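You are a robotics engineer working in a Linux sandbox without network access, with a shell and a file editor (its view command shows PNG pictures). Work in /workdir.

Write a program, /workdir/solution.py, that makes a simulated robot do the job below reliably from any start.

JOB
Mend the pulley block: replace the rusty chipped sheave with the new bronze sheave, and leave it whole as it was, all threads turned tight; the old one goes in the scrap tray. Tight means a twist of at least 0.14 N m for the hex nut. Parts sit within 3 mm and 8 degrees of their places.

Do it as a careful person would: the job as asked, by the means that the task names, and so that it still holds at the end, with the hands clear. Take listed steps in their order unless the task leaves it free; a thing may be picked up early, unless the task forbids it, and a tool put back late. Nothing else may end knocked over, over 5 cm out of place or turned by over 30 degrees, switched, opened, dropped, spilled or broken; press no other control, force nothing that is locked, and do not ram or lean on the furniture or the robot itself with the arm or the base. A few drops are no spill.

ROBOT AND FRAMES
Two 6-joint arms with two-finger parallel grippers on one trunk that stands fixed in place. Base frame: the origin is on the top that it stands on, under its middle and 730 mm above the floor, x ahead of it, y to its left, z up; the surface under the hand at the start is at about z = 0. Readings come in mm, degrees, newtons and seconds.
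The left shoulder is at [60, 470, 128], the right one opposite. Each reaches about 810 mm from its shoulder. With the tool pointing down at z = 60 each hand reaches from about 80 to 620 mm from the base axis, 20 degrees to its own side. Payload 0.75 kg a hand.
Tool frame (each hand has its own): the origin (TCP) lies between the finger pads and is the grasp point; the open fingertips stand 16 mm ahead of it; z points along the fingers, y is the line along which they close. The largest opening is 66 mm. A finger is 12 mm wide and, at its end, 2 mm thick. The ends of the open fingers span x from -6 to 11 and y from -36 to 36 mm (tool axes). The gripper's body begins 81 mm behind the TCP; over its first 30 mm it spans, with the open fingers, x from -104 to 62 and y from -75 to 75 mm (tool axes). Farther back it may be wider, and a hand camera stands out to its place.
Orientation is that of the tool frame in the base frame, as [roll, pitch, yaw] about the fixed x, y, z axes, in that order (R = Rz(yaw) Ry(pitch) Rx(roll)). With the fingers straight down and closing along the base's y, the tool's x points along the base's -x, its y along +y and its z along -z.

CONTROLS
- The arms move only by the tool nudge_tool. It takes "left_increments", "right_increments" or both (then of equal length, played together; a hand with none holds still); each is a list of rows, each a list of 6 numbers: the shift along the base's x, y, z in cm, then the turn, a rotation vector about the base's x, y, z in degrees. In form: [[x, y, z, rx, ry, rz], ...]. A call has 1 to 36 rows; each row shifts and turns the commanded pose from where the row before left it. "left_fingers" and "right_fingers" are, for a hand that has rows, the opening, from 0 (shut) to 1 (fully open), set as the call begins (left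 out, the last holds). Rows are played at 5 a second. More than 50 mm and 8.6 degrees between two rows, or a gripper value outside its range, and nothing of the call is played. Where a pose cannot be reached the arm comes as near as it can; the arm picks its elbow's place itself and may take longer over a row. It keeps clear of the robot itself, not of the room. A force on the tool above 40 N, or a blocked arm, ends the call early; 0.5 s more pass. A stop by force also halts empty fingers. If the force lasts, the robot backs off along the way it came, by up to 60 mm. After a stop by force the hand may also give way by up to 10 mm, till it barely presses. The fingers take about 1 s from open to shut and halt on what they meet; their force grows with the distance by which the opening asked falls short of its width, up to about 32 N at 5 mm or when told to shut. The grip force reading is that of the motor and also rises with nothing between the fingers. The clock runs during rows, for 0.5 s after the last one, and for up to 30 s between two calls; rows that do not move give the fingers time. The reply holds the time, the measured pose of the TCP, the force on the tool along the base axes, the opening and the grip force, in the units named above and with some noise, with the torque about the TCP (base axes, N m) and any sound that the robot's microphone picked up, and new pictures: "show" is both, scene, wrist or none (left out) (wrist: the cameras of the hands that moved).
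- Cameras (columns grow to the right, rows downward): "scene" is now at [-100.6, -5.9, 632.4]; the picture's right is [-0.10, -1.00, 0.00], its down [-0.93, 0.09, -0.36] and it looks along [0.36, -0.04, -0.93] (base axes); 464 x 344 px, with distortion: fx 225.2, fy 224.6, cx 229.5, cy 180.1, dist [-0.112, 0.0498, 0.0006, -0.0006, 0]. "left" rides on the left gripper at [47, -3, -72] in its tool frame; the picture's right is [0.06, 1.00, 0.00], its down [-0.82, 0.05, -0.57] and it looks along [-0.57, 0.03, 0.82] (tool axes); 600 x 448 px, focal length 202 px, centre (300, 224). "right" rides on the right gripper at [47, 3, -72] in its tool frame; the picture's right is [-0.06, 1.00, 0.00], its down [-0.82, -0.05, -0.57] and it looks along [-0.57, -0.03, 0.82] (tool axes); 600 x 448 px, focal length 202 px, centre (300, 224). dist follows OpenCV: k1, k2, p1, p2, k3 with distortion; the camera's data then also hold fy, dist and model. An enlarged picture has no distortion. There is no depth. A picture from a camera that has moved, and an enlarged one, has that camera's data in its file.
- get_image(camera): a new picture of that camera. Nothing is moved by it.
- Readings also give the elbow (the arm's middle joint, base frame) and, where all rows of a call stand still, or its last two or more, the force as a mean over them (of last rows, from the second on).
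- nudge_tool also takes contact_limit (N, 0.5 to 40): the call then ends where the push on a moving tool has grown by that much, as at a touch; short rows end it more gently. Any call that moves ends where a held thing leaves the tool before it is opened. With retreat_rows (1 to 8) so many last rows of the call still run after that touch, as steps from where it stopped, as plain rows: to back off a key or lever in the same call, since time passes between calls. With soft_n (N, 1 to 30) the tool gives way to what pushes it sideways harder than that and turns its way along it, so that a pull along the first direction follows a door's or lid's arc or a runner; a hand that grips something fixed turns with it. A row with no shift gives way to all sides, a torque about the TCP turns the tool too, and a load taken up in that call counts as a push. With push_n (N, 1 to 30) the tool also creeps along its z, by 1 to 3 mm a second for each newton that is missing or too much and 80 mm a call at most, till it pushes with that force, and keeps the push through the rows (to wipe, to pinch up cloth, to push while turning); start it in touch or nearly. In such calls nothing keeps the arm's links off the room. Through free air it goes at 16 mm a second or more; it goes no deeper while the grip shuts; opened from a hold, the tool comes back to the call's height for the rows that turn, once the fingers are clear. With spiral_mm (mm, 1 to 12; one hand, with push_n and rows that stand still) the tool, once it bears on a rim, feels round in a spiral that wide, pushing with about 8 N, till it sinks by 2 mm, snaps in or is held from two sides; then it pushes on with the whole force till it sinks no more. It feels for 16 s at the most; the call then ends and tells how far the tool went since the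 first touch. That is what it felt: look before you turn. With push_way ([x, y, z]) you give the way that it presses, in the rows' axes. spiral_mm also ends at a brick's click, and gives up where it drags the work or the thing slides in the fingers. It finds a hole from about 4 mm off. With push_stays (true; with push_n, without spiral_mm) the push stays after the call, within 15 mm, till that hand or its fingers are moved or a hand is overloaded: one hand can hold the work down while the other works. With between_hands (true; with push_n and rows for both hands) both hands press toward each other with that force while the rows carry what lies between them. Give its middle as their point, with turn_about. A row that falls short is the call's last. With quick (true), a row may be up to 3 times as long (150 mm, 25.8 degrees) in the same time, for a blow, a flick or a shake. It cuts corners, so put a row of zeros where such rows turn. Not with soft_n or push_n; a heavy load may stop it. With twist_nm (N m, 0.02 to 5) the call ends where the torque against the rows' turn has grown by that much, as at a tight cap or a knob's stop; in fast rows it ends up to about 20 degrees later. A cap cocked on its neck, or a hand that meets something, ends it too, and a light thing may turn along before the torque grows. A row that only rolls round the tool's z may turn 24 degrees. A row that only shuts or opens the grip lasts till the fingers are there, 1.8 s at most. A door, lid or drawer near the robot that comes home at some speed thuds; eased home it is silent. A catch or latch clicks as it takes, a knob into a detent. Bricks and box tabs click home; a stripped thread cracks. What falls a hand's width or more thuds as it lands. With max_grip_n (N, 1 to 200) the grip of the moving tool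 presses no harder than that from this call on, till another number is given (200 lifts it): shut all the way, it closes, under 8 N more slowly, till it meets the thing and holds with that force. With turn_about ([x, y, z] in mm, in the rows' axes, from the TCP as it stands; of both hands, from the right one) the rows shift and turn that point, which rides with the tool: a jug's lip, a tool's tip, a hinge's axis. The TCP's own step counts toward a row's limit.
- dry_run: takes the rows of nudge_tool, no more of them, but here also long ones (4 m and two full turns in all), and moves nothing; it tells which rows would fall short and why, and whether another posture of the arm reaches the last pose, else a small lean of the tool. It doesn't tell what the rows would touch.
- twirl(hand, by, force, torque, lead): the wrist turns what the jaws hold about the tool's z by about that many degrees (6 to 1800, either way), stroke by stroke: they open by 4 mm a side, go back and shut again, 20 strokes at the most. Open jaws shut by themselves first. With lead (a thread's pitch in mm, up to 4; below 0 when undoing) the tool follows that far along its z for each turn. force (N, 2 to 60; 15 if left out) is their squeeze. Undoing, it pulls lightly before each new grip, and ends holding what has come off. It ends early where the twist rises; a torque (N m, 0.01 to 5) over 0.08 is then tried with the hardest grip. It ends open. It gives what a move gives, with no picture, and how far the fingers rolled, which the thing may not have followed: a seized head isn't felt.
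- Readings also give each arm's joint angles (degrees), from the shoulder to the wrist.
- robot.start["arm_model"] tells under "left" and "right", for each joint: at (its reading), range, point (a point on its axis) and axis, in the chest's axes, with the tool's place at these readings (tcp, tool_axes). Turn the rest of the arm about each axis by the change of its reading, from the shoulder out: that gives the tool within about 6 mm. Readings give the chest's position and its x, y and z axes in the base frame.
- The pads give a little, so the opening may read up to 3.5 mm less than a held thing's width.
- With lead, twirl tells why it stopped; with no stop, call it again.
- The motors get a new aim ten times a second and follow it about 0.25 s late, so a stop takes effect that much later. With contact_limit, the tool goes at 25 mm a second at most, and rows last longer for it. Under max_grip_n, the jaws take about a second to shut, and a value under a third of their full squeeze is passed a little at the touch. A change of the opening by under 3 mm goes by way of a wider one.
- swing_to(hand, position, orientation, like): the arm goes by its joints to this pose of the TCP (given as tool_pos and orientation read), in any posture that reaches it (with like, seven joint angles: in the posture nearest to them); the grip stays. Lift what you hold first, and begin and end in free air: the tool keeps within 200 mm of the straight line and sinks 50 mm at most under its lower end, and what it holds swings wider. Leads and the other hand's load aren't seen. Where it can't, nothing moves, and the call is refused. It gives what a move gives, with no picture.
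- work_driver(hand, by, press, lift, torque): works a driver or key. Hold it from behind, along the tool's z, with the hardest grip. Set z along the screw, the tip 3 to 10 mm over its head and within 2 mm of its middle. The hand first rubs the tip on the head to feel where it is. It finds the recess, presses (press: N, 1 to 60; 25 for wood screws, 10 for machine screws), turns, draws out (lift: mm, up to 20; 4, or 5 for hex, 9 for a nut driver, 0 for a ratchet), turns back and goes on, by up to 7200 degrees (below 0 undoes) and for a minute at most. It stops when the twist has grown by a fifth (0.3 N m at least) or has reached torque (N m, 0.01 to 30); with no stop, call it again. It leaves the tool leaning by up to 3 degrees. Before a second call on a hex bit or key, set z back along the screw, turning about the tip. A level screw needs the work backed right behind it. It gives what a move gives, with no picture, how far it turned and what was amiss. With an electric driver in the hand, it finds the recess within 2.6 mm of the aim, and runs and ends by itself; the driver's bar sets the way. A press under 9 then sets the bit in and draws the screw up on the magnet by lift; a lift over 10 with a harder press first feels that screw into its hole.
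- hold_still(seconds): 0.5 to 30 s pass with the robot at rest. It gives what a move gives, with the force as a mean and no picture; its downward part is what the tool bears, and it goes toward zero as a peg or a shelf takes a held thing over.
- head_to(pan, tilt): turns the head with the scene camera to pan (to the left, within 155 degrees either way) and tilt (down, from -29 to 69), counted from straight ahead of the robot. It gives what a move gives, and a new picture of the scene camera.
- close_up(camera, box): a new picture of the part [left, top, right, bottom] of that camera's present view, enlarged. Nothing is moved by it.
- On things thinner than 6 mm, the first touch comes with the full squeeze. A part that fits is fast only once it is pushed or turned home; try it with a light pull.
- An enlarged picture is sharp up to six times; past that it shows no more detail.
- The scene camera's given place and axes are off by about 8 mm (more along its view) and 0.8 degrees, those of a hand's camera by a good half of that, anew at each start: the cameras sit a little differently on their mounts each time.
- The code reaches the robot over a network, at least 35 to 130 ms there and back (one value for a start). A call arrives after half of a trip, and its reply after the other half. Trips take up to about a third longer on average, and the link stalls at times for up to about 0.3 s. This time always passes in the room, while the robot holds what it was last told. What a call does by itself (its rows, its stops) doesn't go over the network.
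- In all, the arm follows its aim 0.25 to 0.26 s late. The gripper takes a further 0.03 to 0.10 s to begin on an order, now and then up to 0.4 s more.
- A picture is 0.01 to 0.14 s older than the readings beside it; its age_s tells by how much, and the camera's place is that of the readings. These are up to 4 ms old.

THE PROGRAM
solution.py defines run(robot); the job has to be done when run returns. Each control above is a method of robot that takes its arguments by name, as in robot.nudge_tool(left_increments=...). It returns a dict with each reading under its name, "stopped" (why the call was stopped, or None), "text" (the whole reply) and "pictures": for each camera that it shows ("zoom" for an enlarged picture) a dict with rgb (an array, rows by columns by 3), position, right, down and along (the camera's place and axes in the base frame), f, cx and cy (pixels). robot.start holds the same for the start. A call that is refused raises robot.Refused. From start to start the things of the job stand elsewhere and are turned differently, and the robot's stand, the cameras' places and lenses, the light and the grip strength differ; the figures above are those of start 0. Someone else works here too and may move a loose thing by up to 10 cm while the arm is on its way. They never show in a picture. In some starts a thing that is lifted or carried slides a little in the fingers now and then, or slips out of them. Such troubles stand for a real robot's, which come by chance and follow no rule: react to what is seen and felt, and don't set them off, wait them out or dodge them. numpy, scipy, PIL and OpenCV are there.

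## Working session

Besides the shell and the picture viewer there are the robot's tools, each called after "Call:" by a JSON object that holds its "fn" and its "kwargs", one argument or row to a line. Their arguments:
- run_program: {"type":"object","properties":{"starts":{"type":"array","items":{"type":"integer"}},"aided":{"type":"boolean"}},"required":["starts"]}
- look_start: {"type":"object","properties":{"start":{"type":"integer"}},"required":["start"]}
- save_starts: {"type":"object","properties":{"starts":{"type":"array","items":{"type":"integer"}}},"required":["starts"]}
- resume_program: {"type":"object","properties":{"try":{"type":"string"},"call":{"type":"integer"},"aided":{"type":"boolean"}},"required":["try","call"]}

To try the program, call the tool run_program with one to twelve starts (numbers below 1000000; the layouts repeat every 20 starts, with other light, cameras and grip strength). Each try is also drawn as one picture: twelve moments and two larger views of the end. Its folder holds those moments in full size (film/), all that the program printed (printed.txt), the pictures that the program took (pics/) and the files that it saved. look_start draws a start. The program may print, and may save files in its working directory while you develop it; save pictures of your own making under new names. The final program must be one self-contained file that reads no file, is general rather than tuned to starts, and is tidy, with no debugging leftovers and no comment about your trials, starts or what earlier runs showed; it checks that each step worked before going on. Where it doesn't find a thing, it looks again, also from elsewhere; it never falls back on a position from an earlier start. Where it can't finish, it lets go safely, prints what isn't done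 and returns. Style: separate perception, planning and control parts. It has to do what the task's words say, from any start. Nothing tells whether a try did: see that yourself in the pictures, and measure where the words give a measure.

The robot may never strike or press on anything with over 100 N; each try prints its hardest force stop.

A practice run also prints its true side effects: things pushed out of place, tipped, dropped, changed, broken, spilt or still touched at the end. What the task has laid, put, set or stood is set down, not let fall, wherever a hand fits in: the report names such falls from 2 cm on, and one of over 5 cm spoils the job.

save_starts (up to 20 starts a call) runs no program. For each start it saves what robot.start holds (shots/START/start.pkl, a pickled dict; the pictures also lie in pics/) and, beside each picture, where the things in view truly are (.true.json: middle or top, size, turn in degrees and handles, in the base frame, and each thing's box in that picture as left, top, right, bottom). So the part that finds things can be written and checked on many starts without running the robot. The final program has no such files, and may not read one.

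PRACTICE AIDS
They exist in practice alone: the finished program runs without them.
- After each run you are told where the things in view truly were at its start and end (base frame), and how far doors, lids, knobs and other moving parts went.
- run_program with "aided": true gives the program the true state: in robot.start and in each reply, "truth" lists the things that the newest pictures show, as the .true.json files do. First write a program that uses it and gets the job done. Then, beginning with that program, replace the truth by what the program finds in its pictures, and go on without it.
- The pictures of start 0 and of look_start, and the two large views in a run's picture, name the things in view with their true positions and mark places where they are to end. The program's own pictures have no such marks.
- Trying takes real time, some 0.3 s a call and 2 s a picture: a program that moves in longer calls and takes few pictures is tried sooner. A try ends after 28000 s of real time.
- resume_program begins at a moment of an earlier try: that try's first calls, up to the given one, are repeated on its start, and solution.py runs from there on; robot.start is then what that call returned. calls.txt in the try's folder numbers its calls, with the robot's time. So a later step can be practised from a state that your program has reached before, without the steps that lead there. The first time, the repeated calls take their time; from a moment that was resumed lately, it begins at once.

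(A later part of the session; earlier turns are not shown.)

```bash
cd /workdir && cat src/22_shapes.py src/23_things.py src/24_handcam.py
```

```text
# ---- The parts' outlines as seen from an eye. Each part has its origin in the middle of its underside. ----

CHEEK_CORNERS = np.array([(66, -13), (66, 13), (30, 29), (-30, 29), (-66, 13), (-66, -13), (-30, -29), (30, -29)])
STRAP_CORNERS = rectangle(61.75, 11.9)
TRAY_CORNERS = rectangle(54.5, 59.5)
NUT_CORNERS = polygon(13.1 / np.sqrt(3), 6)
SHEAVE_SEAT, SHEAVE_HEIGHT, SHEAVE_RADIUS = 7.0, 20.0, 28.0
CHEEK_SEAT, CHEEK_HEIGHT = 28.5, 12.0
NUT_SEAT, NUT_HEIGHT = 40.5, 6.5
STUD_X, STUD_TOP, PIN_TOP = 46.0, 50.8, 39.9
TRAY_FLOOR, TRAY_RIM = 4.0, 21.5
FINGERTIP = 16.0


def sides(corners, eye):
    """Each side of a convex polygon, and how far the eye stands out beyond it."""
    for a, b in zip(corners, np.roll(corners, -1, axis=0)):
        outward = np.array([b[1] - a[1], a[0] - b[0]]) / np.linalg.norm(b - a)
        yield a, b, (eye[:2] - a) @ outward


def seen_past(eye, posts):
    """A test for points that no round upright post (x, radius, bottom, top) hides from the eye."""
    def seen(points):
        clear = np.ones(len(points), bool)
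        for x, radius, bottom, top in posts:
            for z in np.linspace(bottom, top, 7):
                ray = points + (eye - points) * ((z - points[:, 2]) / (eye[2] - points[:, 2]))[:, None]
                clear &= (z < points[:, 2] + 1.5) | (np.hypot(ray[:, 0] - x, ray[:, 1]) > radius + 1)
        return clear
    return seen


def add_cheek(outline, eye, seat, foot):
    """The cheek's edges; on the eye's side, the red ends at the height foot."""
    for a, b, beyond in sides(CHEEK_CORNERS, eye):
        if beyond >= 0:
            outline.line((*a, foot), (*b, foot), RED, slack=0.1 + foot * beyond / eye[2])
        elif a[0] != b[0] or -beyond < 0.35 * (eye[2] - seat):
            outline.line((*a, seat + 4.1), (*b, seat + 4.1), RED)
    for a, b, beyond in sides(STRAP_CORNERS, eye):
        against_red = a[0] != b[0] or -beyond < 0.35 * (eye[2] - seat)
        outline.line((*a, seat + 11.5), (*b, seat + 11.5), -RED if against_red else ANY,
                     slack=0.05 if beyond < 0 else 0.3)


def add_tips(outline):
    outline.circle((0, 0, PIN_TOP), 4.93, ANY)
    for end in (-1, 1):
        outline.circle((end * STUD_X, 0, STUD_TOP), 3.15, ANY, count=12, slack=0.1)


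def closed_block_outline(eye):
    outline = Outline()
    add_cheek(outline, eye, CHEEK_SEAT, 2.5)
    add_tips(outline)
    return outline


def open_block_outline(eye, with_sheave=False):
    outline = Outline()
    posts = [(0, 6, SHEAVE_SEAT, PIN_TOP)] + [(0, SHEAVE_RADIUS, SHEAVE_SEAT, 26)] * with_sheave
    for end in (-1, 1):
        posts += [(end * STUD_X, 11, SHEAVE_SEAT, CHEEK_SEAT), (end * STUD_X, 4, CHEEK_SEAT, STUD_TOP)]
        posts += [(end * x, 8, 12, 22) for x in (60, 72)]  # the hook's shank, at either end
    seen = seen_past(eye, posts)
    for a, b, beyond in sides(CHEEK_CORNERS, eye):
        z, slack = (6.2, 0.05) if beyond < 0 else (2.5, 0.1 + 2.5 * beyond / eye[2])
        outline.line((*a, z), (*b, z), RED, slack=slack, keep=seen)
    for end in (-1, 1):
        outline.circle((end * STUD_X, 0, CHEEK_SEAT - 0.2), 11, ANY, count=30, keep=seen)
    if with_sheave:
        outline.circle((0, 0, SHEAVE_SEAT + 18.8), SHEAVE_RADIUS, ANY, count=60, slack=0.25, keep=seen)
    add_tips(outline)
    return outline


def block_with_sheave_outline(eye):
    return open_block_outline(eye, with_sheave=True)


def stud_outline(eye):
    outline = Outline(least_share=0.72)
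    for radius, z in (3.0, STUD_TOP), (4.0, STUD_TOP - 1):
        outline.circle((0, 0, z), radius, ANY, count=32, slack=0.08)
    return outline


def cheek_outline(eye):
    outline = Outline()
    add_cheek(outline, eye, 0.0, 1.0)
    for x, radius in (-STUD_X, 4.8), (0, 6.85), (STUD_X, 4.8):
        outline.circle((x, 0, CHEEK_HEIGHT), radius, ANY)
    return outline


def sheave_outline(eye):
    outline = Outline(least_share=0.62)

    def facing(points):
        return points[:, :2] @ eye[:2] > SHEAVE_RADIUS ** 2

    outline.circle((0, 0, 19.0), SHEAVE_RADIUS, ANY, count=90, keep=lambda points: ~facing(points))
    outline.circle((0, 0, 2.2), SHEAVE_RADIUS, ANY, count=90, keep=facing, slack=0.2)
    outline.circle((0, 0, SHEAVE_HEIGHT), 6.4, ANY, count=36)
    return outline


def nut_outline(eye):
    outline = Outline(least_share=0.61)
    for a, b, beyond in sides(NUT_CORNERS, eye):
        outline.line((*a, NUT_HEIGHT), (*b, NUT_HEIGHT), ANY, step=0.7, trim=0.8)
        if beyond > 0.1 * eye[2]:
            outline.line((*a, 0), (*b, 0), ANY, step=1.4, trim=0.8, slack=0.15)
    return outline


def loose_nut_outline(eye):
    outline = nut_outline(eye)
    outline.circle((0, 0, NUT_HEIGHT), 4.3, ANY, count=30)
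    return outline


def tray_outline(eye):
    outline = Outline()
    for a, b, beyond in sides(TRAY_CORNERS, eye):
        z, slack = (TRAY_RIM, 0.8) if beyond < 0 else (4.0, 1.0)
        outline.line((*a, z), (*b, z), GREY, trim=12, slack=slack)
    return outline


def finger_corners(opening, side, outer=26.0, inner=40.0):
    """A finger's silhouette in the tool's frame: down its outer edge, across its tip, up its inner edge."""
    y = opening / 2 - 0.13
    back, near, far = np.array([(8.3, y + 2.0, FINGERTIP), (8.3, y, FINGERTIP), (-1.5, y, FINGERTIP)])
    corners = [back + outer * np.array([0.204, 0.433, -1]), back, near, far, far + inner * np.array([-0.36, 0.101, -1])]
    return np.array(corners) * (1, side, 1)


def fingers_outline(opening):
    outline = Outline()
    for side in (1, -1):
        corners = finger_corners(opening, side)
        for first in (0, 2, 3):
            outline.line(*corners[first:first + 2][::side], DARK, step=0.7 if first == 2 else 1.2, slack=0.0)
    return outline


# ---- The things of the job, and what is known of them ----

class Thing:
    """Something on the table. Its pose is None until it has been seen."""

    name, colour, outline = "", "", None
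    corners, height = None, 0.0
    period = np.pi  # the least turn after which it looks the same
    pose = None

    @property
    def radius(self):
        return np.linalg.norm(self.corners, axis=1).max()

    def hull(self, frame):
        return apply(frame, [(*corner, z) for corner in self.corners for z in (0, self.height)])

    def surroundings(self, frame, margin):
        return box_around(frame, *(self.corners.max(0) + margin), self.height)


class Tray(Thing):
    name, colour, outline = "scrap tray", "grey", staticmethod(tray_outline)
    corners, height = TRAY_CORNERS, 26.0

    def holds(self, part):
        return not part.mounted and (np.abs(apply(inverse(self.pose), part.pose[:3, 3])[:2]) < 32).all()


class Part(Thing):
    """A thing that is taken off the block or put on it. While it is mounted, the block's pose gives its own."""

    width = opening = 0.0  # of the fingers: on it, and to go round it
    grip_height = grip_ahead = 0.0  # of the fingertips above its underside; of its middle along the tool's x
    grip_play = 1.5  # how far off its middle the fingers may shut
    weight = 0.0  # N
    entry = 0.0  # height of the tips of the posts that it goes over
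    holes = [(0.0, 0.0, 0.0)]
    steps_aside = [(0.0, 0.0, 0.0)]  # moves of the tool after which the camera sees past it to its posts

    def __init__(self, name, seat, mounted):
        self.name, self.seat, self.mounted = name, seat, mounted

    def grasp(self, frame, yaw):
        """The tool's pose for gripping the part at frame, heading as near to yaw as its shape allows."""
        if self.period:
            yaw += wrap(heading(frame) - yaw, self.period)
        return pointing_down(frame[:2, 3] - self.grip_ahead * direction(yaw),
                             frame[2, 3] + self.grip_height + FINGERTIP, yaw)


class Sheave(Part):
    outline, corners, height, period = staticmethod(sheave_outline), polygon(28.5, 16), SHEAVE_HEIGHT, 0.0
    width, opening, grip_height, grip_ahead, weight, entry = 55.2, 66.0, 2.8, 2.5, 3.2, PIN_TOP
    turns_on_seat = (0.0, np.pi)  # the fingers fit only beside the block's long sides

    def __init__(self, name, colour, mounted):
        super().__init__(name, pose(UP * SHEAVE_SEAT), mounted)
        self.colour = colour


class Cheek(Part):
    colour, outline, corners, height = "red", staticmethod(cheek_outline), CHEEK_CORNERS, CHEEK_HEIGHT
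    width, opening, grip_height, grip_ahead, weight, entry = 23.7, 40.0, 6.6, 3.0, 3.7, STUD_TOP
    holes = [(-STUD_X, 0.0, 0.0), (STUD_X, 0.0, 0.0)]
    steps_aside = [(-22.0, -66.0, 0.0), (-22.0, 66.0, 0.0)]
    turns_on_seat = (0.0,)

    def __init__(self):
        super().__init__("upper cheek", pose(UP * CHEEK_SEAT), True)


class Nut(Part):
    outline, corners, height, period = staticmethod(loose_nut_outline), NUT_CORNERS, NUT_HEIGHT, 60 * DEG
    width, opening, grip_play, entry = 12.0, 32.0, 0.7, STUD_TOP
    steps_aside = [(-25.0, 0.0, 0.0)]
    PITCH, THREAD = 1.25, 7.5

    def __init__(self, name, end):
        super().__init__(name, pose((end * STUD_X, 0, NUT_SEAT)), True)
        self.turns_on_seat = np.pi * (end > 0) + np.arange(-90, 91, 30) * DEG  # with the camera over the block
        self.lift = 0.0  # how far up its thread it stands

    @property
    def grip_height(self):
        return max(3.1, self.lift + 0.3) if self.mounted else 1.3

    @property
    def height_play(self):
        """How far off that height the fingers may shut."""
        return 0.8 + 0.2 * max(0.0, self.lift)


class Block(Thing):
    """The lower cheek with its hook, studs and pin."""

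    name, colour, corners, height = "pulley block", "red", CHEEK_CORNERS, STUD_TOP

    def __init__(self, cheek, sheaves):
        self.cheek, self.sheaves = cheek, sheaves

    @property
    def outline(self):
        if self.cheek.mounted:
            return closed_block_outline
        return block_with_sheave_outline if any(sheave.mounted for sheave in self.sheaves) else open_block_outline

    def place_of(self, part):
        return self.pose @ part.seat if part.mounted else part.pose


# ---- Searching the whole table ----

def peaks(places, scores, spacing, count):
    """The best few of these places, no two nearer than spacing."""
    for _ in range(count):
        if scores.max() < 0.12:
            return
        best = places[scores.argmax()]
        yield best
        scores = scores * (np.linalg.norm(places - best, axis=1) > spacing)


class TableMap:
    """A picture laid onto the table, with each cell's colour judged against the wood's."""

    CELL = 2.0
    CORNER = np.array([-40.0, -480.0])
    CELLS = np.stack(np.meshgrid(np.arange(340), np.arange(500), indexing="ij"), -1) * CELL + CORNER

    def __init__(self, view, height):
        points = apply(inverse(view.camera), np.dstack([self.CELLS, np.full(self.CELLS.shape[:2], height)]))
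        pixels = view.pixels(points)
        self.seen = view.shows(pixels) & (points[..., 2] > 10)
        shades = np.log(view.sample(pixels, 0.6) + 8)
        within_reach = self.seen & (np.abs(self.CELLS - (250, 0)) < (200, 330)).all(-1)
        wood = np.median(shades[within_reach if within_reach.any() else self.seen], axis=0)
        red, green, blue = np.moveaxis(shades - wood, -1, 0)
        light = green - cv2.blur(np.clip(green, -0.3, 0.3), (41, 41))
        odd = (np.hypot(red - green, green - blue) > 0.14) | (np.abs(light) > 0.35)
        self.colours = {"red": (red - green > 0.25) & (green - blue < 0.1), "grey": red - blue < -0.17,
                        "rust": (red - green > 0.22) & (green - blue > 0.05),
                        "bronze": (green - blue > 0.22) & (red - green < 0.25)}
        self.bare = self.seen & ~odd
        taken = self.opened(~self.bare, 6)
        paper = self.opened(self.colours["grey"] & (green > 0.1), 16)
        self.room = np.minimum(self.distances(taken), self.distances(paper) - 50)

    def opened(self, mask, width):
        return cv2.morphologyEx(mask.astype(np.uint8), cv2.MORPH_OPEN, np.ones((int(width / self.CELL),) * 2))

    def distances(self, mask):
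        return np.minimum(cv2.distanceTransform(1 - mask, cv2.DIST_L2, 5), 500) * self.CELL

    def share_of(self, mask, inner, outer):
        """For each cell, the share of the ring about it that is in mask."""
        offsets = np.arange(-int(outer / self.CELL), int(outer / self.CELL) + 1) * self.CELL
        radii = np.hypot(offsets, offsets[:, None])
        ring = ((radii >= inner) & (radii <= outer)).astype(np.float32)
        return cv2.filter2D(mask.astype(np.float32), -1, ring / ring.sum())

    def patches(self, thing, count):
        """The middles of the patches most like the thing in colour and size, with wood about them."""
        radius = np.linalg.norm(thing.corners, axis=1).mean() * 0.9
        scores = self.share_of(self.colours[thing.colour] & self.seen, 0, radius)
        scores = cv2.GaussianBlur(scores * self.share_of(self.bare, radius + 4, radius + 40), (0, 0), 1 + radius / 20)
        return peaks(self.CELLS.reshape(-1, 2), scores.ravel(), radius + 8, count)

    def at(self, values, points):
        """A map's values at these points."""
        cells = np.round((np.asarray(points)[..., :2] - self.CORNER) / self.CELL).astype(int)
        cells = np.clip(cells, 0, np.array(values.shape) - 1)
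        return values[cells[..., 0], cells[..., 1]]

    def room_at(self, points):
        """How far each point is from anything that lies on the table."""
        return self.at(self.room, points)


class Camera:
    """The scene camera; and what all cameras can do."""

    HEIGHT_DOUBT = 0.0  # how much of an error in its own height shows in the size of things

    def __init__(self, link, name):
        self.link, self.name = link, name
        self.whole = View(link.start["pictures"][name])

    @property
    def pose(self):
        return self.whole.camera

    def prepared(self, view):
        return view

    def picture(self):
        self.whole = View(self.link.call("get_image", camera=self.name)["pictures"][self.name])
        return self.prepared(self.whole)

    def enlarge(self, points):
        """An enlarged picture that holds these points of the base frame."""
        pixels = self.whole.pixels(apply(inverse(self.pose), points))
        middle = (pixels.min(0) + pixels.max(0)) / 2
        low = np.clip(np.minimum(pixels.min(0) - 6, middle - 30), 0, self.whole.size - 60)
        high = np.clip(pixels.max(0) + 6, low + 60, self.whole.size)
        return View(self.link.call("close_up", camera=self.name, box=[int(v) for v in (*low, *high)])["pictures"]["zoom"])

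    def look_at(self, points):
        return self.prepared(self.enlarge(points))

    def examine(self, thing, guess, doubt, yaw_doubt, in_front=None):
        """How well the thing is seen to lie level near guess (0 if it is not), and its pose."""
        view = self.look_at(box_around(guess, thing.radius + doubt, thing.radius + doubt, thing.height))
        if in_front is not None:
            view.hide_behind(in_front)
        if thing.colour == "grey":
            view.remove_shading()
        found, fit = fit_level(view, thing.outline, guess, doubt, min(yaw_doubt, thing.period / 2), self.HEIGHT_DOUBT)
        if isinstance(thing, Tray):  # being nearly square, it is easily mistaken by a quarter turn
            turned = fit_level(view, thing.outline, found @ level((0, 0), np.pi / 2), 8.0, 0.0, self.HEIGHT_DOUBT)
            found, fit = max((found, fit), turned, key=lambda result: result[1].matches)
        eye, ray = view.camera[:3, 3], found[:3, 3] - view.camera[:3, 3]
        return fit.share * fit.good, level(eye + ray * (guess[2, 3] - eye[2]) / ray[2], heading(found), guess[2, 3])

    def small_shapes(self, thing, middle, count):
        """The places about middle, with wood round them, whose edges are most like those of this small thing."""
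        view = self.look_at(box_around(level(middle), 125, 125, 0))
        relative = inverse(view.camera) @ level(middle)
        offsets = offset_grid(120, 1.5, np.arange(3) * thing.period / 3)
        places, table = offsets[:, :2, 3] + middle, TableMap(view, 0.0)
        scores = placement_scores(view, thing.outline(inverse(relative)[:3, 3]), relative, offsets, 1.0)
        scores *= table.at(table.share_of(table.bare | ~table.seen, thing.radius + 2, thing.radius + 12), places)
        return peaks(places, scores, 2 * thing.radius, count)

    def guesses(self, view, thing, middle, taken):
        """Poses to look for the thing at, each with its doubts: where it was, then whatever looks like it."""
        if thing.pose is not None:
            yield thing.pose, 15.0, 30 * DEG
        places = TableMap(view, thing.height / 2).patches(thing, 6) if thing.colour else self.small_shapes(thing, middle, 5)
        for place in places:
            if all(distance(place, other) > min(25.0, 2 * thing.radius) for other in taken):
                yield level(place, 0.0 if thing.pose is None else heading(thing.pose)), 6 + thing.radius / 4, np.pi

    def search(self, view, thing, middle, taken):
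        """The thing's pose, but none at the places taken; or None. A small thing is looked for about middle only."""
        best = 0.0, None
        for guess, doubt, yaw_doubt in self.guesses(view, thing, middle, taken):
            if view.shows(view.project(guess[:3, 3])):
                best = max(best, self.examine(thing, guess, doubt, yaw_doubt), key=lambda result: result[0])
            if best[0] > 0.75:
                break
        return best[1]


class Scene:
    """What lies where, kept up to date with the scene camera."""

    GAZES = [(0, 62), (30, 55), (-30, 55)]  # the head's pan and tilt, degrees

    def __init__(self, link):
        self.link, self.camera = link, Camera(link, "scene")
        self.old, self.new = Sheave("rusty sheave", "rust", True), Sheave("bronze sheave", "bronze", False)
        self.nuts = [Nut("first nut", 1), Nut("second nut", -1)]
        self.cheek, self.tray = Cheek(), Tray()
        self.block = Block(self.cheek, (self.old, self.new))
        self.table = None

    def loose_parts(self):
        return [part for part in (self.old, self.new, self.cheek, *self.nuts) if not part.mounted]

    def others(self, thing):
        return [other for other in (self.block, self.tray, *self.loose_parts())
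                if other is not thing and other.pose is not None]

    def search(self, camera, view, thing, middle):
        """Updates the thing's pose from this camera. Tells whether it was seen."""
        taken = [other.pose[:3, 3] for other in self.others(thing) if other is not self.tray and thing is not self.tray]
        found = camera.search(view, thing, middle, taken)
        if found is not None:
            thing.pose = found
        return found is not None

    def survey(self, things):
        """Maps the table and looks for these things. Returns those that it does not see."""
        for pan, down in self.GAZES:
            view = self.camera.whole = View(self.link.call("head_to", pan=pan, tilt=down)["pictures"]["scene"])
            if pan == 0:
                self.table = TableMap(view, 0.0)
            things = [thing for thing in things
                      if not self.search(self.camera, view, thing, None if thing.pose is None else thing.pose[:2, 3])]
            if not things:
                break
        return things


# ---- Looking closely ----

class HandCamera(Camera):
    """Finds parts relative to one hand, and learns from them how far the arm's readings are off."""

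    HEIGHT_DOUBT = 10.0
    ERROR_PRIOR = np.r_[np.array([0.8, 1.0, 1.2, 3.5, 3.0, 4.0]) * DEG, [3.0] * 3]
    ERROR_PLAY = np.r_[np.array([0.03, 0.03, 0.05, 0.1, 0.1, 0.1]) * DEG, [0.2] * 3]

    def __init__(self, link, arm):
        super().__init__(link, arm.side)
        self.arm = arm
        self.stated_mount = inverse(arm.tool) @ self.whole.camera
        self.mount = self.stated_mount
        self.covariance = np.diag(self.ERROR_PRIOR ** 2)
        self.last_angles, self.last_load = arm.angles, 0.0
        self.fit_mount(self.whole, offset_grid(9, 0.75, heights=np.arange(-14, 14.1, 2)))

    @property
    def pose(self):
        return self.arm.tool @ self.mount

    def prepared(self, view):
        """Gives the view its true place, and hides the fingers in it."""
        view.camera = self.pose
        for side in (1, -1):
            edge = view.pixels(apply(inverse(self.mount), finger_corners(self.arm.opening, side, 30.0, 75.0)))
            far = 10 * view.focal[0]
            view.hide(np.vstack([edge, edge[-1] + (0, far), edge[0] + (side * far, -0.08 * far)]))
        return view

    def fit_mount(self, view, offsets):
        """Finds where the camera truly sits on the hand, from the outline of the fingers."""
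        outline = fingers_outline(self.arm.opening)
        stated = inverse(self.stated_mount)
        offset = best_placement(view, outline, inverse(self.mount), offsets, 1.2)
        start = difference(inverse(self.mount) @ offset, stated)
        fit = Fit(view, lambda eye: outline, lambda values: displaced(stated, values),
                  np.diag(np.r_[3, 3, 5, [0.3 * DEG] * 3] ** 2), start, (2.5, 1.5, 1.0, 0.5, 0.5))
        if fit.share > 0.7:
            self.mount = inverse(fit.relative)
        return fit.share > 0.7

    def refine_mount(self):
        """Refines the mount by an enlarged picture of the open fingers."""
        view = self.enlarge(apply(self.arm.tool, fingers_outline(self.arm.opening).points))
        if not self.fit_mount(view, offset_grid(2, 0.5, heights=np.arange(-3, 3.1))):
            self.fit_mount(view, offset_grid(9, 0.75, heights=np.arange(-14, 14.1, 2)))

    def doubt_errors(self):
        self.covariance = np.diag(self.ERROR_PRIOR ** 2)

    def reconcile(self, sightings):
        """Corrects the arm's errors so that sightings (joint readings, place in the tool's frame) of a point agree."""
        arm, weight = self.arm, np.linalg.cholesky(np.linalg.inv(self.covariance)).T

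        def misses(change):
            places = np.array([apply(arm.tool_at(angles, arm.errors + change), point) for angles, point in sightings])
            return np.r_[weight @ change, (places - places.mean(0) * (1, 1, 0)).ravel() / 0.5]

        result = least_squares(misses, np.zeros(9), x_scale=self.ERROR_PRIOR)
        arm.errors, self.covariance = arm.errors + result.x, np.linalg.inv(result.jac.T @ result.jac)

    def locate(self, view, shape, guess, doubt, yaw_doubt):
        """Pose of a part that lies level near guess, or None. Also corrects the arm's errors."""
        arm, angles = self.arm, self.arm.angles
        moved = np.abs(angles - self.last_angles)[:5].max() / (8 * DEG) + abs(arm.load - self.last_load)
        covariance = self.covariance + np.diag((self.ERROR_PLAY * (1 + min(4.0, moved))) ** 2)
        jacobian = np.c_[arm.chain.forward(angles)[1], np.eye(6, 3)][:3]
        spread = jacobian @ covariance @ jacobian.T
        found = coarse_search(view, shape, inverse(self.pose) @ guess, doubt, yaw_doubt, 2 * np.sqrt(spread[2, 2]),
                              finest=min(0.8, doubt / 7))
        start = guess @ level(found[:2, 3], heading(found))
        sink = -found[2, 3] * covariance @ jacobian.T @ np.linalg.inv(spread)[2]

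        def part(values):
            return start @ level(values[9:11], values[11])

        def place(values):
            return inverse(arm.tool_at(angles, arm.errors + values[:9]) @ self.mount) @ part(values)

        prior = np.diag(np.r_[np.zeros(9), 30.0, 30.0, 3 * yaw_doubt + 1e-4] ** 2)
        prior[:9, :9] = covariance
        spans = (4.0, 3.0, 2.0) * bool(spread[2, 2] > 9) + (1.5, 1.0, 0.6, 0.6)
        fit = Fit(view, shape, place, prior, np.r_[sink, 0, 0, 0], spans)
        if not fit.good:
            return None
        arm.errors = arm.errors + fit.values[:9]
        self.covariance, self.last_angles, self.last_load = fit.covariance[:9, :9], angles, arm.load
        return part(fit.values)

    def stud(self, guess):
        """Pose of the stud that stands near guess, or None."""
        view = self.look_at(box_around(raised(guess, STUD_TOP), 8, 8, 0))
        relative = inverse(view.camera) @ guess
        offsets = offset_grid(2.4, 0.2)
        scores = placement_scores(view, stud_outline(None), relative, offsets, 0.2)
        fits = [Fit(view, stud_outline, lambda values: relative @ level(values), np.eye(2) * 9, start, (0.4, 0.3))
                for start in peaks(offsets[:, :2, 3], scores / max(scores.max(), 1e-6), 0.7, 4)]
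        fit = max(fits, key=lambda fit: fit.share, default=None)
        return view.camera @ fit.relative if fit and fit.good else None

    def on_stud(self, seat, lift):
        """Pose of the nut that stands about lift above its seat, or None."""
        guess = raised(seat, lift)
        view = self.look_at(box_around(guess, 14, 14, 10))
        relative = inverse(view.camera) @ guess
        offsets = offset_grid(0.4, 0.4, np.arange(-30, 30, 4) * DEG, np.arange(-lift - 1, 10 - lift, 0.7))
        found = best_placement(view, nut_outline(inverse(relative)[:3, 3]), relative, offsets, 0.4)
        fit = Fit(view, nut_outline, lambda values: relative @ level(values[:2], values[3], values[2]),
                  np.diag([0.3, 0.3, 10.0, 1.0]) ** 2, np.r_[found[:3, 3], heading(found)], (0.8, 0.5, 0.3))
        return view.camera @ fit.relative if fit.good else None

    def in_hand(self, part, guess):
        """Pose, in the tool's frame, of a part that is held about as guess has it; or None."""
        view = self.look_at(part.surroundings(self.arm.tool @ guess, 6))
        found = coarse_search(view, part.outline, inverse(self.mount) @ guess, 4.0, 0.0, 4.0, finest=0.6)
        fit = max((Fit(view, part.outline, lambda values: inverse(self.mount) @ displaced(guess, values),
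                       np.diag([3.0, 1.0, 3.0, 2 * DEG, 4 * DEG, 3 * DEG]) ** 2, start, (2.0, 1.2, 0.8, 0.5, 0.4))
                   for start in (difference(guess @ found, guess), np.zeros(6), np.eye(6)[2] * 3)),
                  key=lambda fit: fit.share)
        return displaced(guess, fit.values) if fit.good else None
```

```bash
cd /workdir && cat src/27_planning.py src/30_arm.py
```

```text
# ======================================================================================
# Planning: which hand, which heading, which way, and where to lay things down
# ======================================================================================

MAST = np.zeros(2)  # the foot of the scene camera's mast
LOOK_HEIGHT = 88.0  # of the tool, for a first look from above; the fingers clear everything there
CARRY_LOW, CARRY_HIGH = 40.0, STUD_TOP + 13  # of a carried part's underside: over the table, and over the block
ROLL_LIMIT = 166 * DEG


def spare_reach(arm, places):
    """How much farther than to the farthest of these places the arm could work."""
    return min(arm.spare_reach(pointing_down(place, LOOK_HEIGHT, 0.0)) for place in places)


def nearest_hand(hands, places):
    return max(hands, key=lambda hand: spare_reach(hand.arm, places))


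def crowding(arm, angles):
    """How far the gripper's long side comes too near to the mast or to the arm's own shoulder."""
    back = apply(arm.chain.forward(angles)[0], (-80, 0, -95))
    return max(0.0, 56 - distance(back, MAST), 105 - distance(back, arm.chain.shoulder))


def handiest(arm, options, tool_for, roll=0.0, hindrance=lambda tool: 0.0):
    """The option whose tool pose leaves the gripper room and the last joint nearest to roll."""
    def cost(option):
        tool = tool_for(option)
        angles = arm.angles_for(tool)
        if angles is None:
            return np.inf
        at_limit = abs(angles[5]) > ROLL_LIMIT - 10 * DEG
        return abs(angles[5] - roll) + crowding(arm, angles) + 10 * at_limit + hindrance(tool)
    return min(options, key=cost)


def finger_hindrance(table, part, tool):
    """How much other things on the table are in the way of fingers that go round the part."""
    beside = apply(tool, [(0, side * (part.width / 2 + 35), 0) for side in (-1, 1)])
    return np.clip(15 - table.room_at(beside), 0, 15).sum() / 4


def roll_range(arm, target):
    """The widest range over which the last joint can turn with the tool at target."""
    angles = arm.angles_for(pointing_down(target[:3, 3], target[2, 3], heading_for(arm, target[:3, 3], 0.0)))
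    rolls = np.linspace(-ROLL_LIMIT, ROLL_LIMIT, 67)
    crowded = np.array([angles is not None and crowding(arm, np.r_[angles[:5], roll]) > 0 for roll in rolls])
    ends = np.flatnonzero(np.r_[True, crowded, True])
    widest = np.diff(ends).argmax()
    return rolls[ends[widest]], rolls[ends[widest + 1] - 2]


def heading_for(arm, place, roll):
    """The tool's heading at this place when the last joint is at roll."""
    angles = arm.seed(pointing_down(place, 0.0, 0.0))
    return heading(arm.tool_at(np.r_[angles[:5], roll], arm.errors))


def within_reach(arm, target):
    """Target, drawn in toward the shoulder if the arm would be nearly stretched."""
    outward = target[:2, 3] - arm.chain.shoulder[:2]
    return level(outward / np.linalg.norm(outward) * min(0.0, arm.spare_reach(target) - 6)) @ target


def carry_height(part, place, block):
    """How high the part's underside must be at this place."""
    x, y, _ = apply(inverse(block.pose), (*place[:2], 0))
    return np.interp(np.hypot(max(0.0, abs(x) - STUD_X), y) - part.radius, (30, 60), (CARRY_HIGH, CARRY_LOW))


def route(arm, end):
    """Points on the tool's way to end: straight, but round the mast and the shoulder, and within reach."""
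    start = arm.tool[:3, 3]
    points = np.linspace(start, end, int(distance(start, end) / 15) + 2)
    for post, berth in (MAST, 150.0), (arm.chain.shoulder[:2], 250.0):
        berths = np.min([distance(tip, post) + np.linalg.norm(points - tip, axis=1) / 2 for tip in (start, end)], axis=0)
        outward = points[:, :2] - post
        spread = np.maximum(1.0, np.minimum(berth, berths) / np.linalg.norm(outward, axis=1))
        points[:, :2] = post + outward * spread[:, None]
    return points


def free_spot(scene, part, near, yaw, arms):
    """A pose on the bare table, close to near and handy for these arms, to lay the part down at."""
    spots = TableMap.CELLS[::4, ::4].reshape(-1, 2)
    footprint = spots[:, None] + apply(level((0, 0), yaw), [(0, 0, 0), *part.holes])[:, :2]
    room = scene.table.room_at(footprint)
    for other in scene.others(part):
        beyond = np.abs((footprint - other.pose[:2, 3]) @ other.pose[:2, :2]) - other.corners.max(0)
        room = np.minimum(room, np.linalg.norm(np.maximum(beyond, 0), axis=-1))
    margin = room.min(1) - part.corners[:, 1].max()
    shortfall = np.maximum(0, 45 - margin) + 5 * np.maximum(0, 28 - margin)
    shortfall += 3 * np.maximum(0, 160 - np.linalg.norm(spots - MAST, axis=1)) + np.maximum(0, 100 - spots[:, 0])
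    for arm in arms:
        reach = np.linalg.norm(spots - arm.chain.shoulder[:2], axis=1)
        shortfall += np.maximum(0, reach - 500) / 5 + 4 * np.maximum(0, reach - 555) + np.maximum(0, 300 - reach)
    return level(spots[np.argmin(np.linalg.norm(spots - near[:2], axis=1) + 10 * shortfall)], yaw)

# ======================================================================================
# Control: one arm with soft, sticky joints and readings that are a little off
# ======================================================================================

FULL_OPENING = 66.0
STILL = [0.0] * 6


class Trouble(Exception):
    """A step of the job did not work."""


class Link:
    """The robot, and its newest readings."""

    def __init__(self, robot):
        self.robot = robot
        self.start = self.readings = robot.start

    def call(self, control, **arguments):
        try:
            reply = getattr(self.robot, control)(**arguments)
        except self.robot.Refused as refusal:
            raise Trouble(f"{control} was refused: {refusal}") from refusal
        if "clock" in reply:
            self.readings = reply
        return reply


class Arm:
    """Moves one tool to true poses. The errors of its readings are kept up to date by its HandCamera."""

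    SAG = np.array([0, 0.003, 0.0012, 0, 0, 0]) * DEG  # per mm of the tool's lever about the joint
    GIVE = np.array([0, 0.00022, 0.00025, 0, 0, 0]) * DEG  # the same, per newton of load
    BAND = np.array([0.12, 0.35, 0.25, 0.17, 0.28, 0.15]) * DEG
    SCATTER = np.array([0.09, 0.15, 0.18, 0.13, 0.15, 0.15]) * DEG
    RUN_UP = np.array([0.4, 0.5, 0.6, 0.6, 0.6, 0.6]) * DEG

    def __init__(self, link, side):
        self.link, self.side = link, side
        self.chain = Chain(link.readings, side)
        self.errors = np.zeros(9)  # of the six joints' readings, and of the shoulder's place
        self.load = 0.0  # weight in the hand, N
        self.extra_sag = np.zeros(6)
        self.command = None  # the joint command in force, where it is known

    def reading(self, name):
        return np.array(self.link.readings[f"{self.side}_{name}"], float)

    @property
    def opening(self):
        return float(self.reading("gripper_width"))

    @property
    def twist(self):
        """The torque (N m) with which the tool turns clockwise what it holds."""
        return -float(self.reading("wrist_torque") @ self.tool[:3, 2])

    @property
    def angles(self):
        """Joint readings, refined by the finer reading of the tool's pose."""
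        coarse = self.chain.angles_of(self.reading("joint angles"))
        rotation = Rotation.from_euler("xyz", self.reading("orientation"), degrees=True).as_matrix()
        frame, jacobian = self.chain.forward(coarse)
        weights = np.r_[[1 / 0.1] * 3, [1 / (0.05 * DEG)] * 3]
        system = np.vstack([jacobian * weights[:, None], np.eye(6) / (0.04 * DEG)])
        misses = np.r_[difference(pose(self.reading("tool_pos"), rotation), frame) * weights, np.zeros(6)]
        return coarse + np.linalg.lstsq(system, misses, rcond=None)[0]

    def tool_at(self, angles, errors):
        return pose(errors[6:]) @ self.chain.forward(angles + errors[:6])[0]

    @property
    def tool(self):
        """Best knowledge of the tool's true pose."""
        return self.tool_at(self.angles, self.errors)

    def shift_frame(self, shift):
        """Shifts the arm's idea of where it stands, within reason, to agree with the scene camera's. Returns that move."""
        before = self.errors[6:8].copy()
        self.errors[6:8] = np.clip(before + shift, -35, 35)
        return level(self.errors[6:8] - before)

    def angles_for(self, target):
        """Joint readings that put the tool truly at target, or None where it is out of reach."""
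        angles = self.chain.solve(pose(-self.errors[6:]) @ target, self.seed(target))
        if angles is None:
            return None
        angles -= self.errors[:6]
        angles[5] = wrap(angles[5])
        margin = np.array([3, 3, 6, 3, 3, 2]) * DEG
        within = (angles > self.chain.limits[:, 0] + margin) & (angles < self.chain.limits[:, 1] - margin)
        return angles if within.all() else None

    def spare_reach(self, target):
        return self.chain.spare_reach(pose(-self.errors[6:]) @ target)

    def seed(self, target):
        """An elbow-up posture that faces target with the tool's x heading as target's does."""
        reach = target[:3, 3] - self.chain.shoulder
        rest = self.chain.tool[:3, 3] - self.chain.shoulder
        swing = wrap(np.arctan2(reach[1], reach[0]) - np.arctan2(rest[1], rest[0]))
        angles = np.array([self.chain.rest[0] + swing * self.chain.axes[0, 2], 20 * DEG, 80 * DEG, 0, 80 * DEG, 0])
        frame, jacobian = self.chain.forward(angles)
        angles[5] = wrap(heading(target) - heading(frame)) * np.sign(jacobian[5, 5])
        return angles

    def nudge(self, rows, **options):
        if "opening" in options:
            options[f"{self.side}_fingers"] = float(np.clip(options.pop("opening") / FULL_OPENING, 0, 1))
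        return self.link.call("nudge_tool", **{f"{self.side}_increments": [list(map(float, row)) for row in rows]},
                              **options)

    def path_to(self, target, via, step):
        """Joint readings along the way through the points via to target, a row apart."""
        first, last, start = self.angles, self.angles_for(target), self.tool
        if last is None:
            raise Trouble(f"the {self.side} arm cannot reach {np.round(target[:3, 3])}")
        corners = np.array([start[:3, 3], *via, target[:3, 3]])
        lengths = np.cumsum(np.r_[0, np.linalg.norm(np.diff(corners, axis=0), axis=1)])
        swing = difference(self.tool_at(np.r_[last[:5], first[5]], self.errors), start)[3:]
        turn = np.linalg.norm(swing) + abs(last[5] - first[5])
        count = int(np.ceil(max(lengths[-1] / step, turn / (7.5 * DEG), 1e-3)))
        path = [first]
        for share in np.arange(1, count) / count:
            guess = first + share * (last - first)
            position = [np.interp(share * lengths[-1], lengths, values) for values in corners.T]
            between = pose(position - self.errors[6:], exp_rot(share * swing) @ start[:3, :3])
            angles = self.chain.solve(between, np.r_[guess[:5], first[5]] + self.errors[:6])
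            path.append(guess if angles is None else np.r_[(angles - self.errors[:6])[:5], guess[5]])
        return np.array(path + [last])

    def rows_through(self, commands):
        frames = [self.chain.forward(command)[0] for command in commands]
        rows = []
        for before, after in zip(frames, frames[1:]):
            row = difference(after, before) / np.r_[[10.0] * 3, [DEG] * 3]
            parts = int(max(np.linalg.norm(row[:3]) / 4.9, np.linalg.norm(row[3:]) / 8.5)) + 1
            rows += [row / parts] * parts
        return rows

    def sag(self, angles):
        """How far beyond each joint its command must lie to just bear the weight."""
        levers = self.chain.forward(angles)[1][2]
        return levers * (self.SAG + self.load * self.GIVE) + self.extra_sag

    def band(self, angles):
        """How far each joint stops short of its command by friction."""
        return self.BAND + (0.53 * self.SAG + 0.4 * self.load * self.GIVE) * np.abs(self.chain.forward(angles)[1][2])

    def synchronise(self):
        """Gives the arm a known command where it stands."""
        angles = self.angles
        self.command = angles + self.sag(angles)
        frame = self.chain.forward(self.command)[0]
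        self.link.call("swing_to", hand=self.side, position=frame[:3, 3].tolist(),
                       orientation=Rotation.from_matrix(frame[:3, :3]).as_euler("xyz", degrees=True).tolist(),
                       like=self.reading("joint angles").tolist())

    def send(self, rows, command, **options):
        """Plays rows that end at this joint command. Tells whether all of them were played."""
        for first in range(0, len(rows), 36):
            reply = self.nudge(rows[first:first + 36], **options)
            if reply["stopped"] or "out of reach" in reply["text"]:
                self.synchronise()
                return False
        self.command = command
        return True

    def play(self, aims, **options):
        """Sends the joints' aims (sag not included), a row apart. Tells whether all of them were played."""
        commands = [aim + self.sag(aim) for aim in aims]
        return self.send(self.rows_through([self.command] + commands), commands[-1], **options)

    def learn_sag(self, goal, gain):
        """Takes a share of what the joints missed in free air into their sag."""
        miss = np.clip(self.angles - goal, -0.8 * DEG, 0.8 * DEG)
        self.extra_sag = np.clip(self.extra_sag - gain * miss, -2.5 * DEG, 2.5 * DEG)

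    def move(self, target, step=35.0, via=(), free=True, **options):
        """Goes to target, leading each joint by its friction. Tells whether it got there unstopped."""
        path = self.path_to(target, via, step)
        ahead = np.array([path[min(row + 2, len(path) - 1)] - path[max(row - 1, 0)] for row in range(len(path))])
        senses = np.sign(ahead) * (np.ptp(path, axis=0) > 0.08 * DEG)
        aims = [angles + sense * self.band(angles) for angles, sense in zip(path, senses)]
        done = self.play(aims + [aims[-1], path[-1]], **options)
        if done and free:
            self.learn_sag(path[-1], 0.4)
        return done

    def give(self, force):
        """By how much (mm) the tool must be sent beyond what it touches to press on it with about this force."""
        return force * (distance(self.tool[:3, 3], self.chain.shoulder) / 430) ** 2

    def sink(self, depth, press=False):
        """Lowers the tool a little by the shoulder alone, so that the other joints stay where they stick."""
        angles = self.angles
        shoulder = np.eye(6)[1] / -self.chain.forward(angles)[1][2, 1]
        lead = np.sign(shoulder * depth) * self.band(angles)
        aims = [angles + lead + shoulder * way for way in np.linspace(0, depth, int(abs(depth) / 1.5) + 2)]
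        return self.play(aims + [aims[-1], aims[-1] - lead * (not press)])

    def above(self, target, height):
        """The pose from which sinking by height ends at target."""
        way = self.chain.forward(self.angles)[1][:, 1]
        return displaced(target, way * height / way[2])

    def relax(self):
        """Ends any pressing."""
        return self.play([self.angles])

    def fingertip_miss(self, target):
        return difference(target @ pose(UP * FINGERTIP), self.tool @ pose(UP * FINGERTIP))

    def trim(self, target, tolerance):
        """One fine step toward target, by those few joints that promise the best result.

        A stuck joint cannot creep, so each of them backs off a little and slides up to its place.
        """
        angles = self.angles
        frame, jacobian = self.chain.forward(angles)
        jacobian[:3] += np.cross(jacobian[3:].T, frame[:3, 2] * FINGERTIP).T
        miss, jacobian = self.fingertip_miss(target) / tolerance, jacobian / tolerance[:, None]
        best = np.inf, None
        for choice in range(1 if np.hypot(*miss[3:5]) < 1 else 63, 64):
            used = (choice >> np.arange(6)) & 1 == 1
            change = np.zeros(6)
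            change[used] = np.linalg.lstsq(jacobian[:, used], miss, rcond=None)[0]
            cost = ((miss - jacobian @ change) ** 2).sum() + 0.4 * ((jacobian * self.SCATTER)[:, used] ** 2).sum()
            best = min(best, (cost, change), key=lambda pair: pair[0])
        change = best[1]
        sense = np.where(np.abs(change) > self.RUN_UP, np.sign(change), change != 0)
        goal, lead = angles + change, sense * self.band(angles)
        run_up = np.where(np.abs(change) > self.RUN_UP, angles + lead, goal - sense * 1.6 * self.RUN_UP - lead)
        print("goal", *np.round(np.r_[angles, goal, sense * DEG, self.extra_sag, self.band(angles)] / DEG, 2), self.load)
        if self.play([run_up, run_up, goal + lead - sense * self.RUN_UP, goal + lead, goal + lead, goal]):
            self.learn_sag(goal, 0.55)

    def settle(self, target, across, along, lean=1.5 * DEG):
        """Trims until the fingertips are this near to where they are at target; less near, the longer it takes."""
        tolerance = np.array([across, across, along, lean, lean, lean])
        for trims in range(12):
            miss = self.fingertip_miss(target) / tolerance
            if max(np.hypot(*miss[:2]), abs(miss[2]), np.hypot(*miss[3:5]), abs(miss[5])) < max(1.0, 0.5 + trims / 5):
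                return
            self.trim(target, tolerance)
        raise Trouble(f"the {self.side} hand does not get to its place")

    def roll(self, turn, rise=0.0, step=23.5 * DEG, **options):
        """Turns the last joint alone, after raising the command by rise. Tells whether it went unstopped."""
        count = max(1, int(np.ceil(abs(turn) / step)))
        frame, jacobian = self.chain.forward(self.command)
        rows = [np.r_[UP * rise / 10, 0, 0, 0]] * bool(rise) + [np.r_[0, 0, 0, jacobian[3:, 5] * turn / count / DEG]] * count
        command = self.chain.solve(raised(frame, rise), self.command)
        if command is None:
            raise Trouble(f"the {self.side} arm is at the end of its reach")
        return self.send(rows, command + turn * np.eye(6)[5], **options)

    def set_fingers(self, opening, **options):
        self.nudge([STILL], opening=opening, **options)
        return self.opening
```

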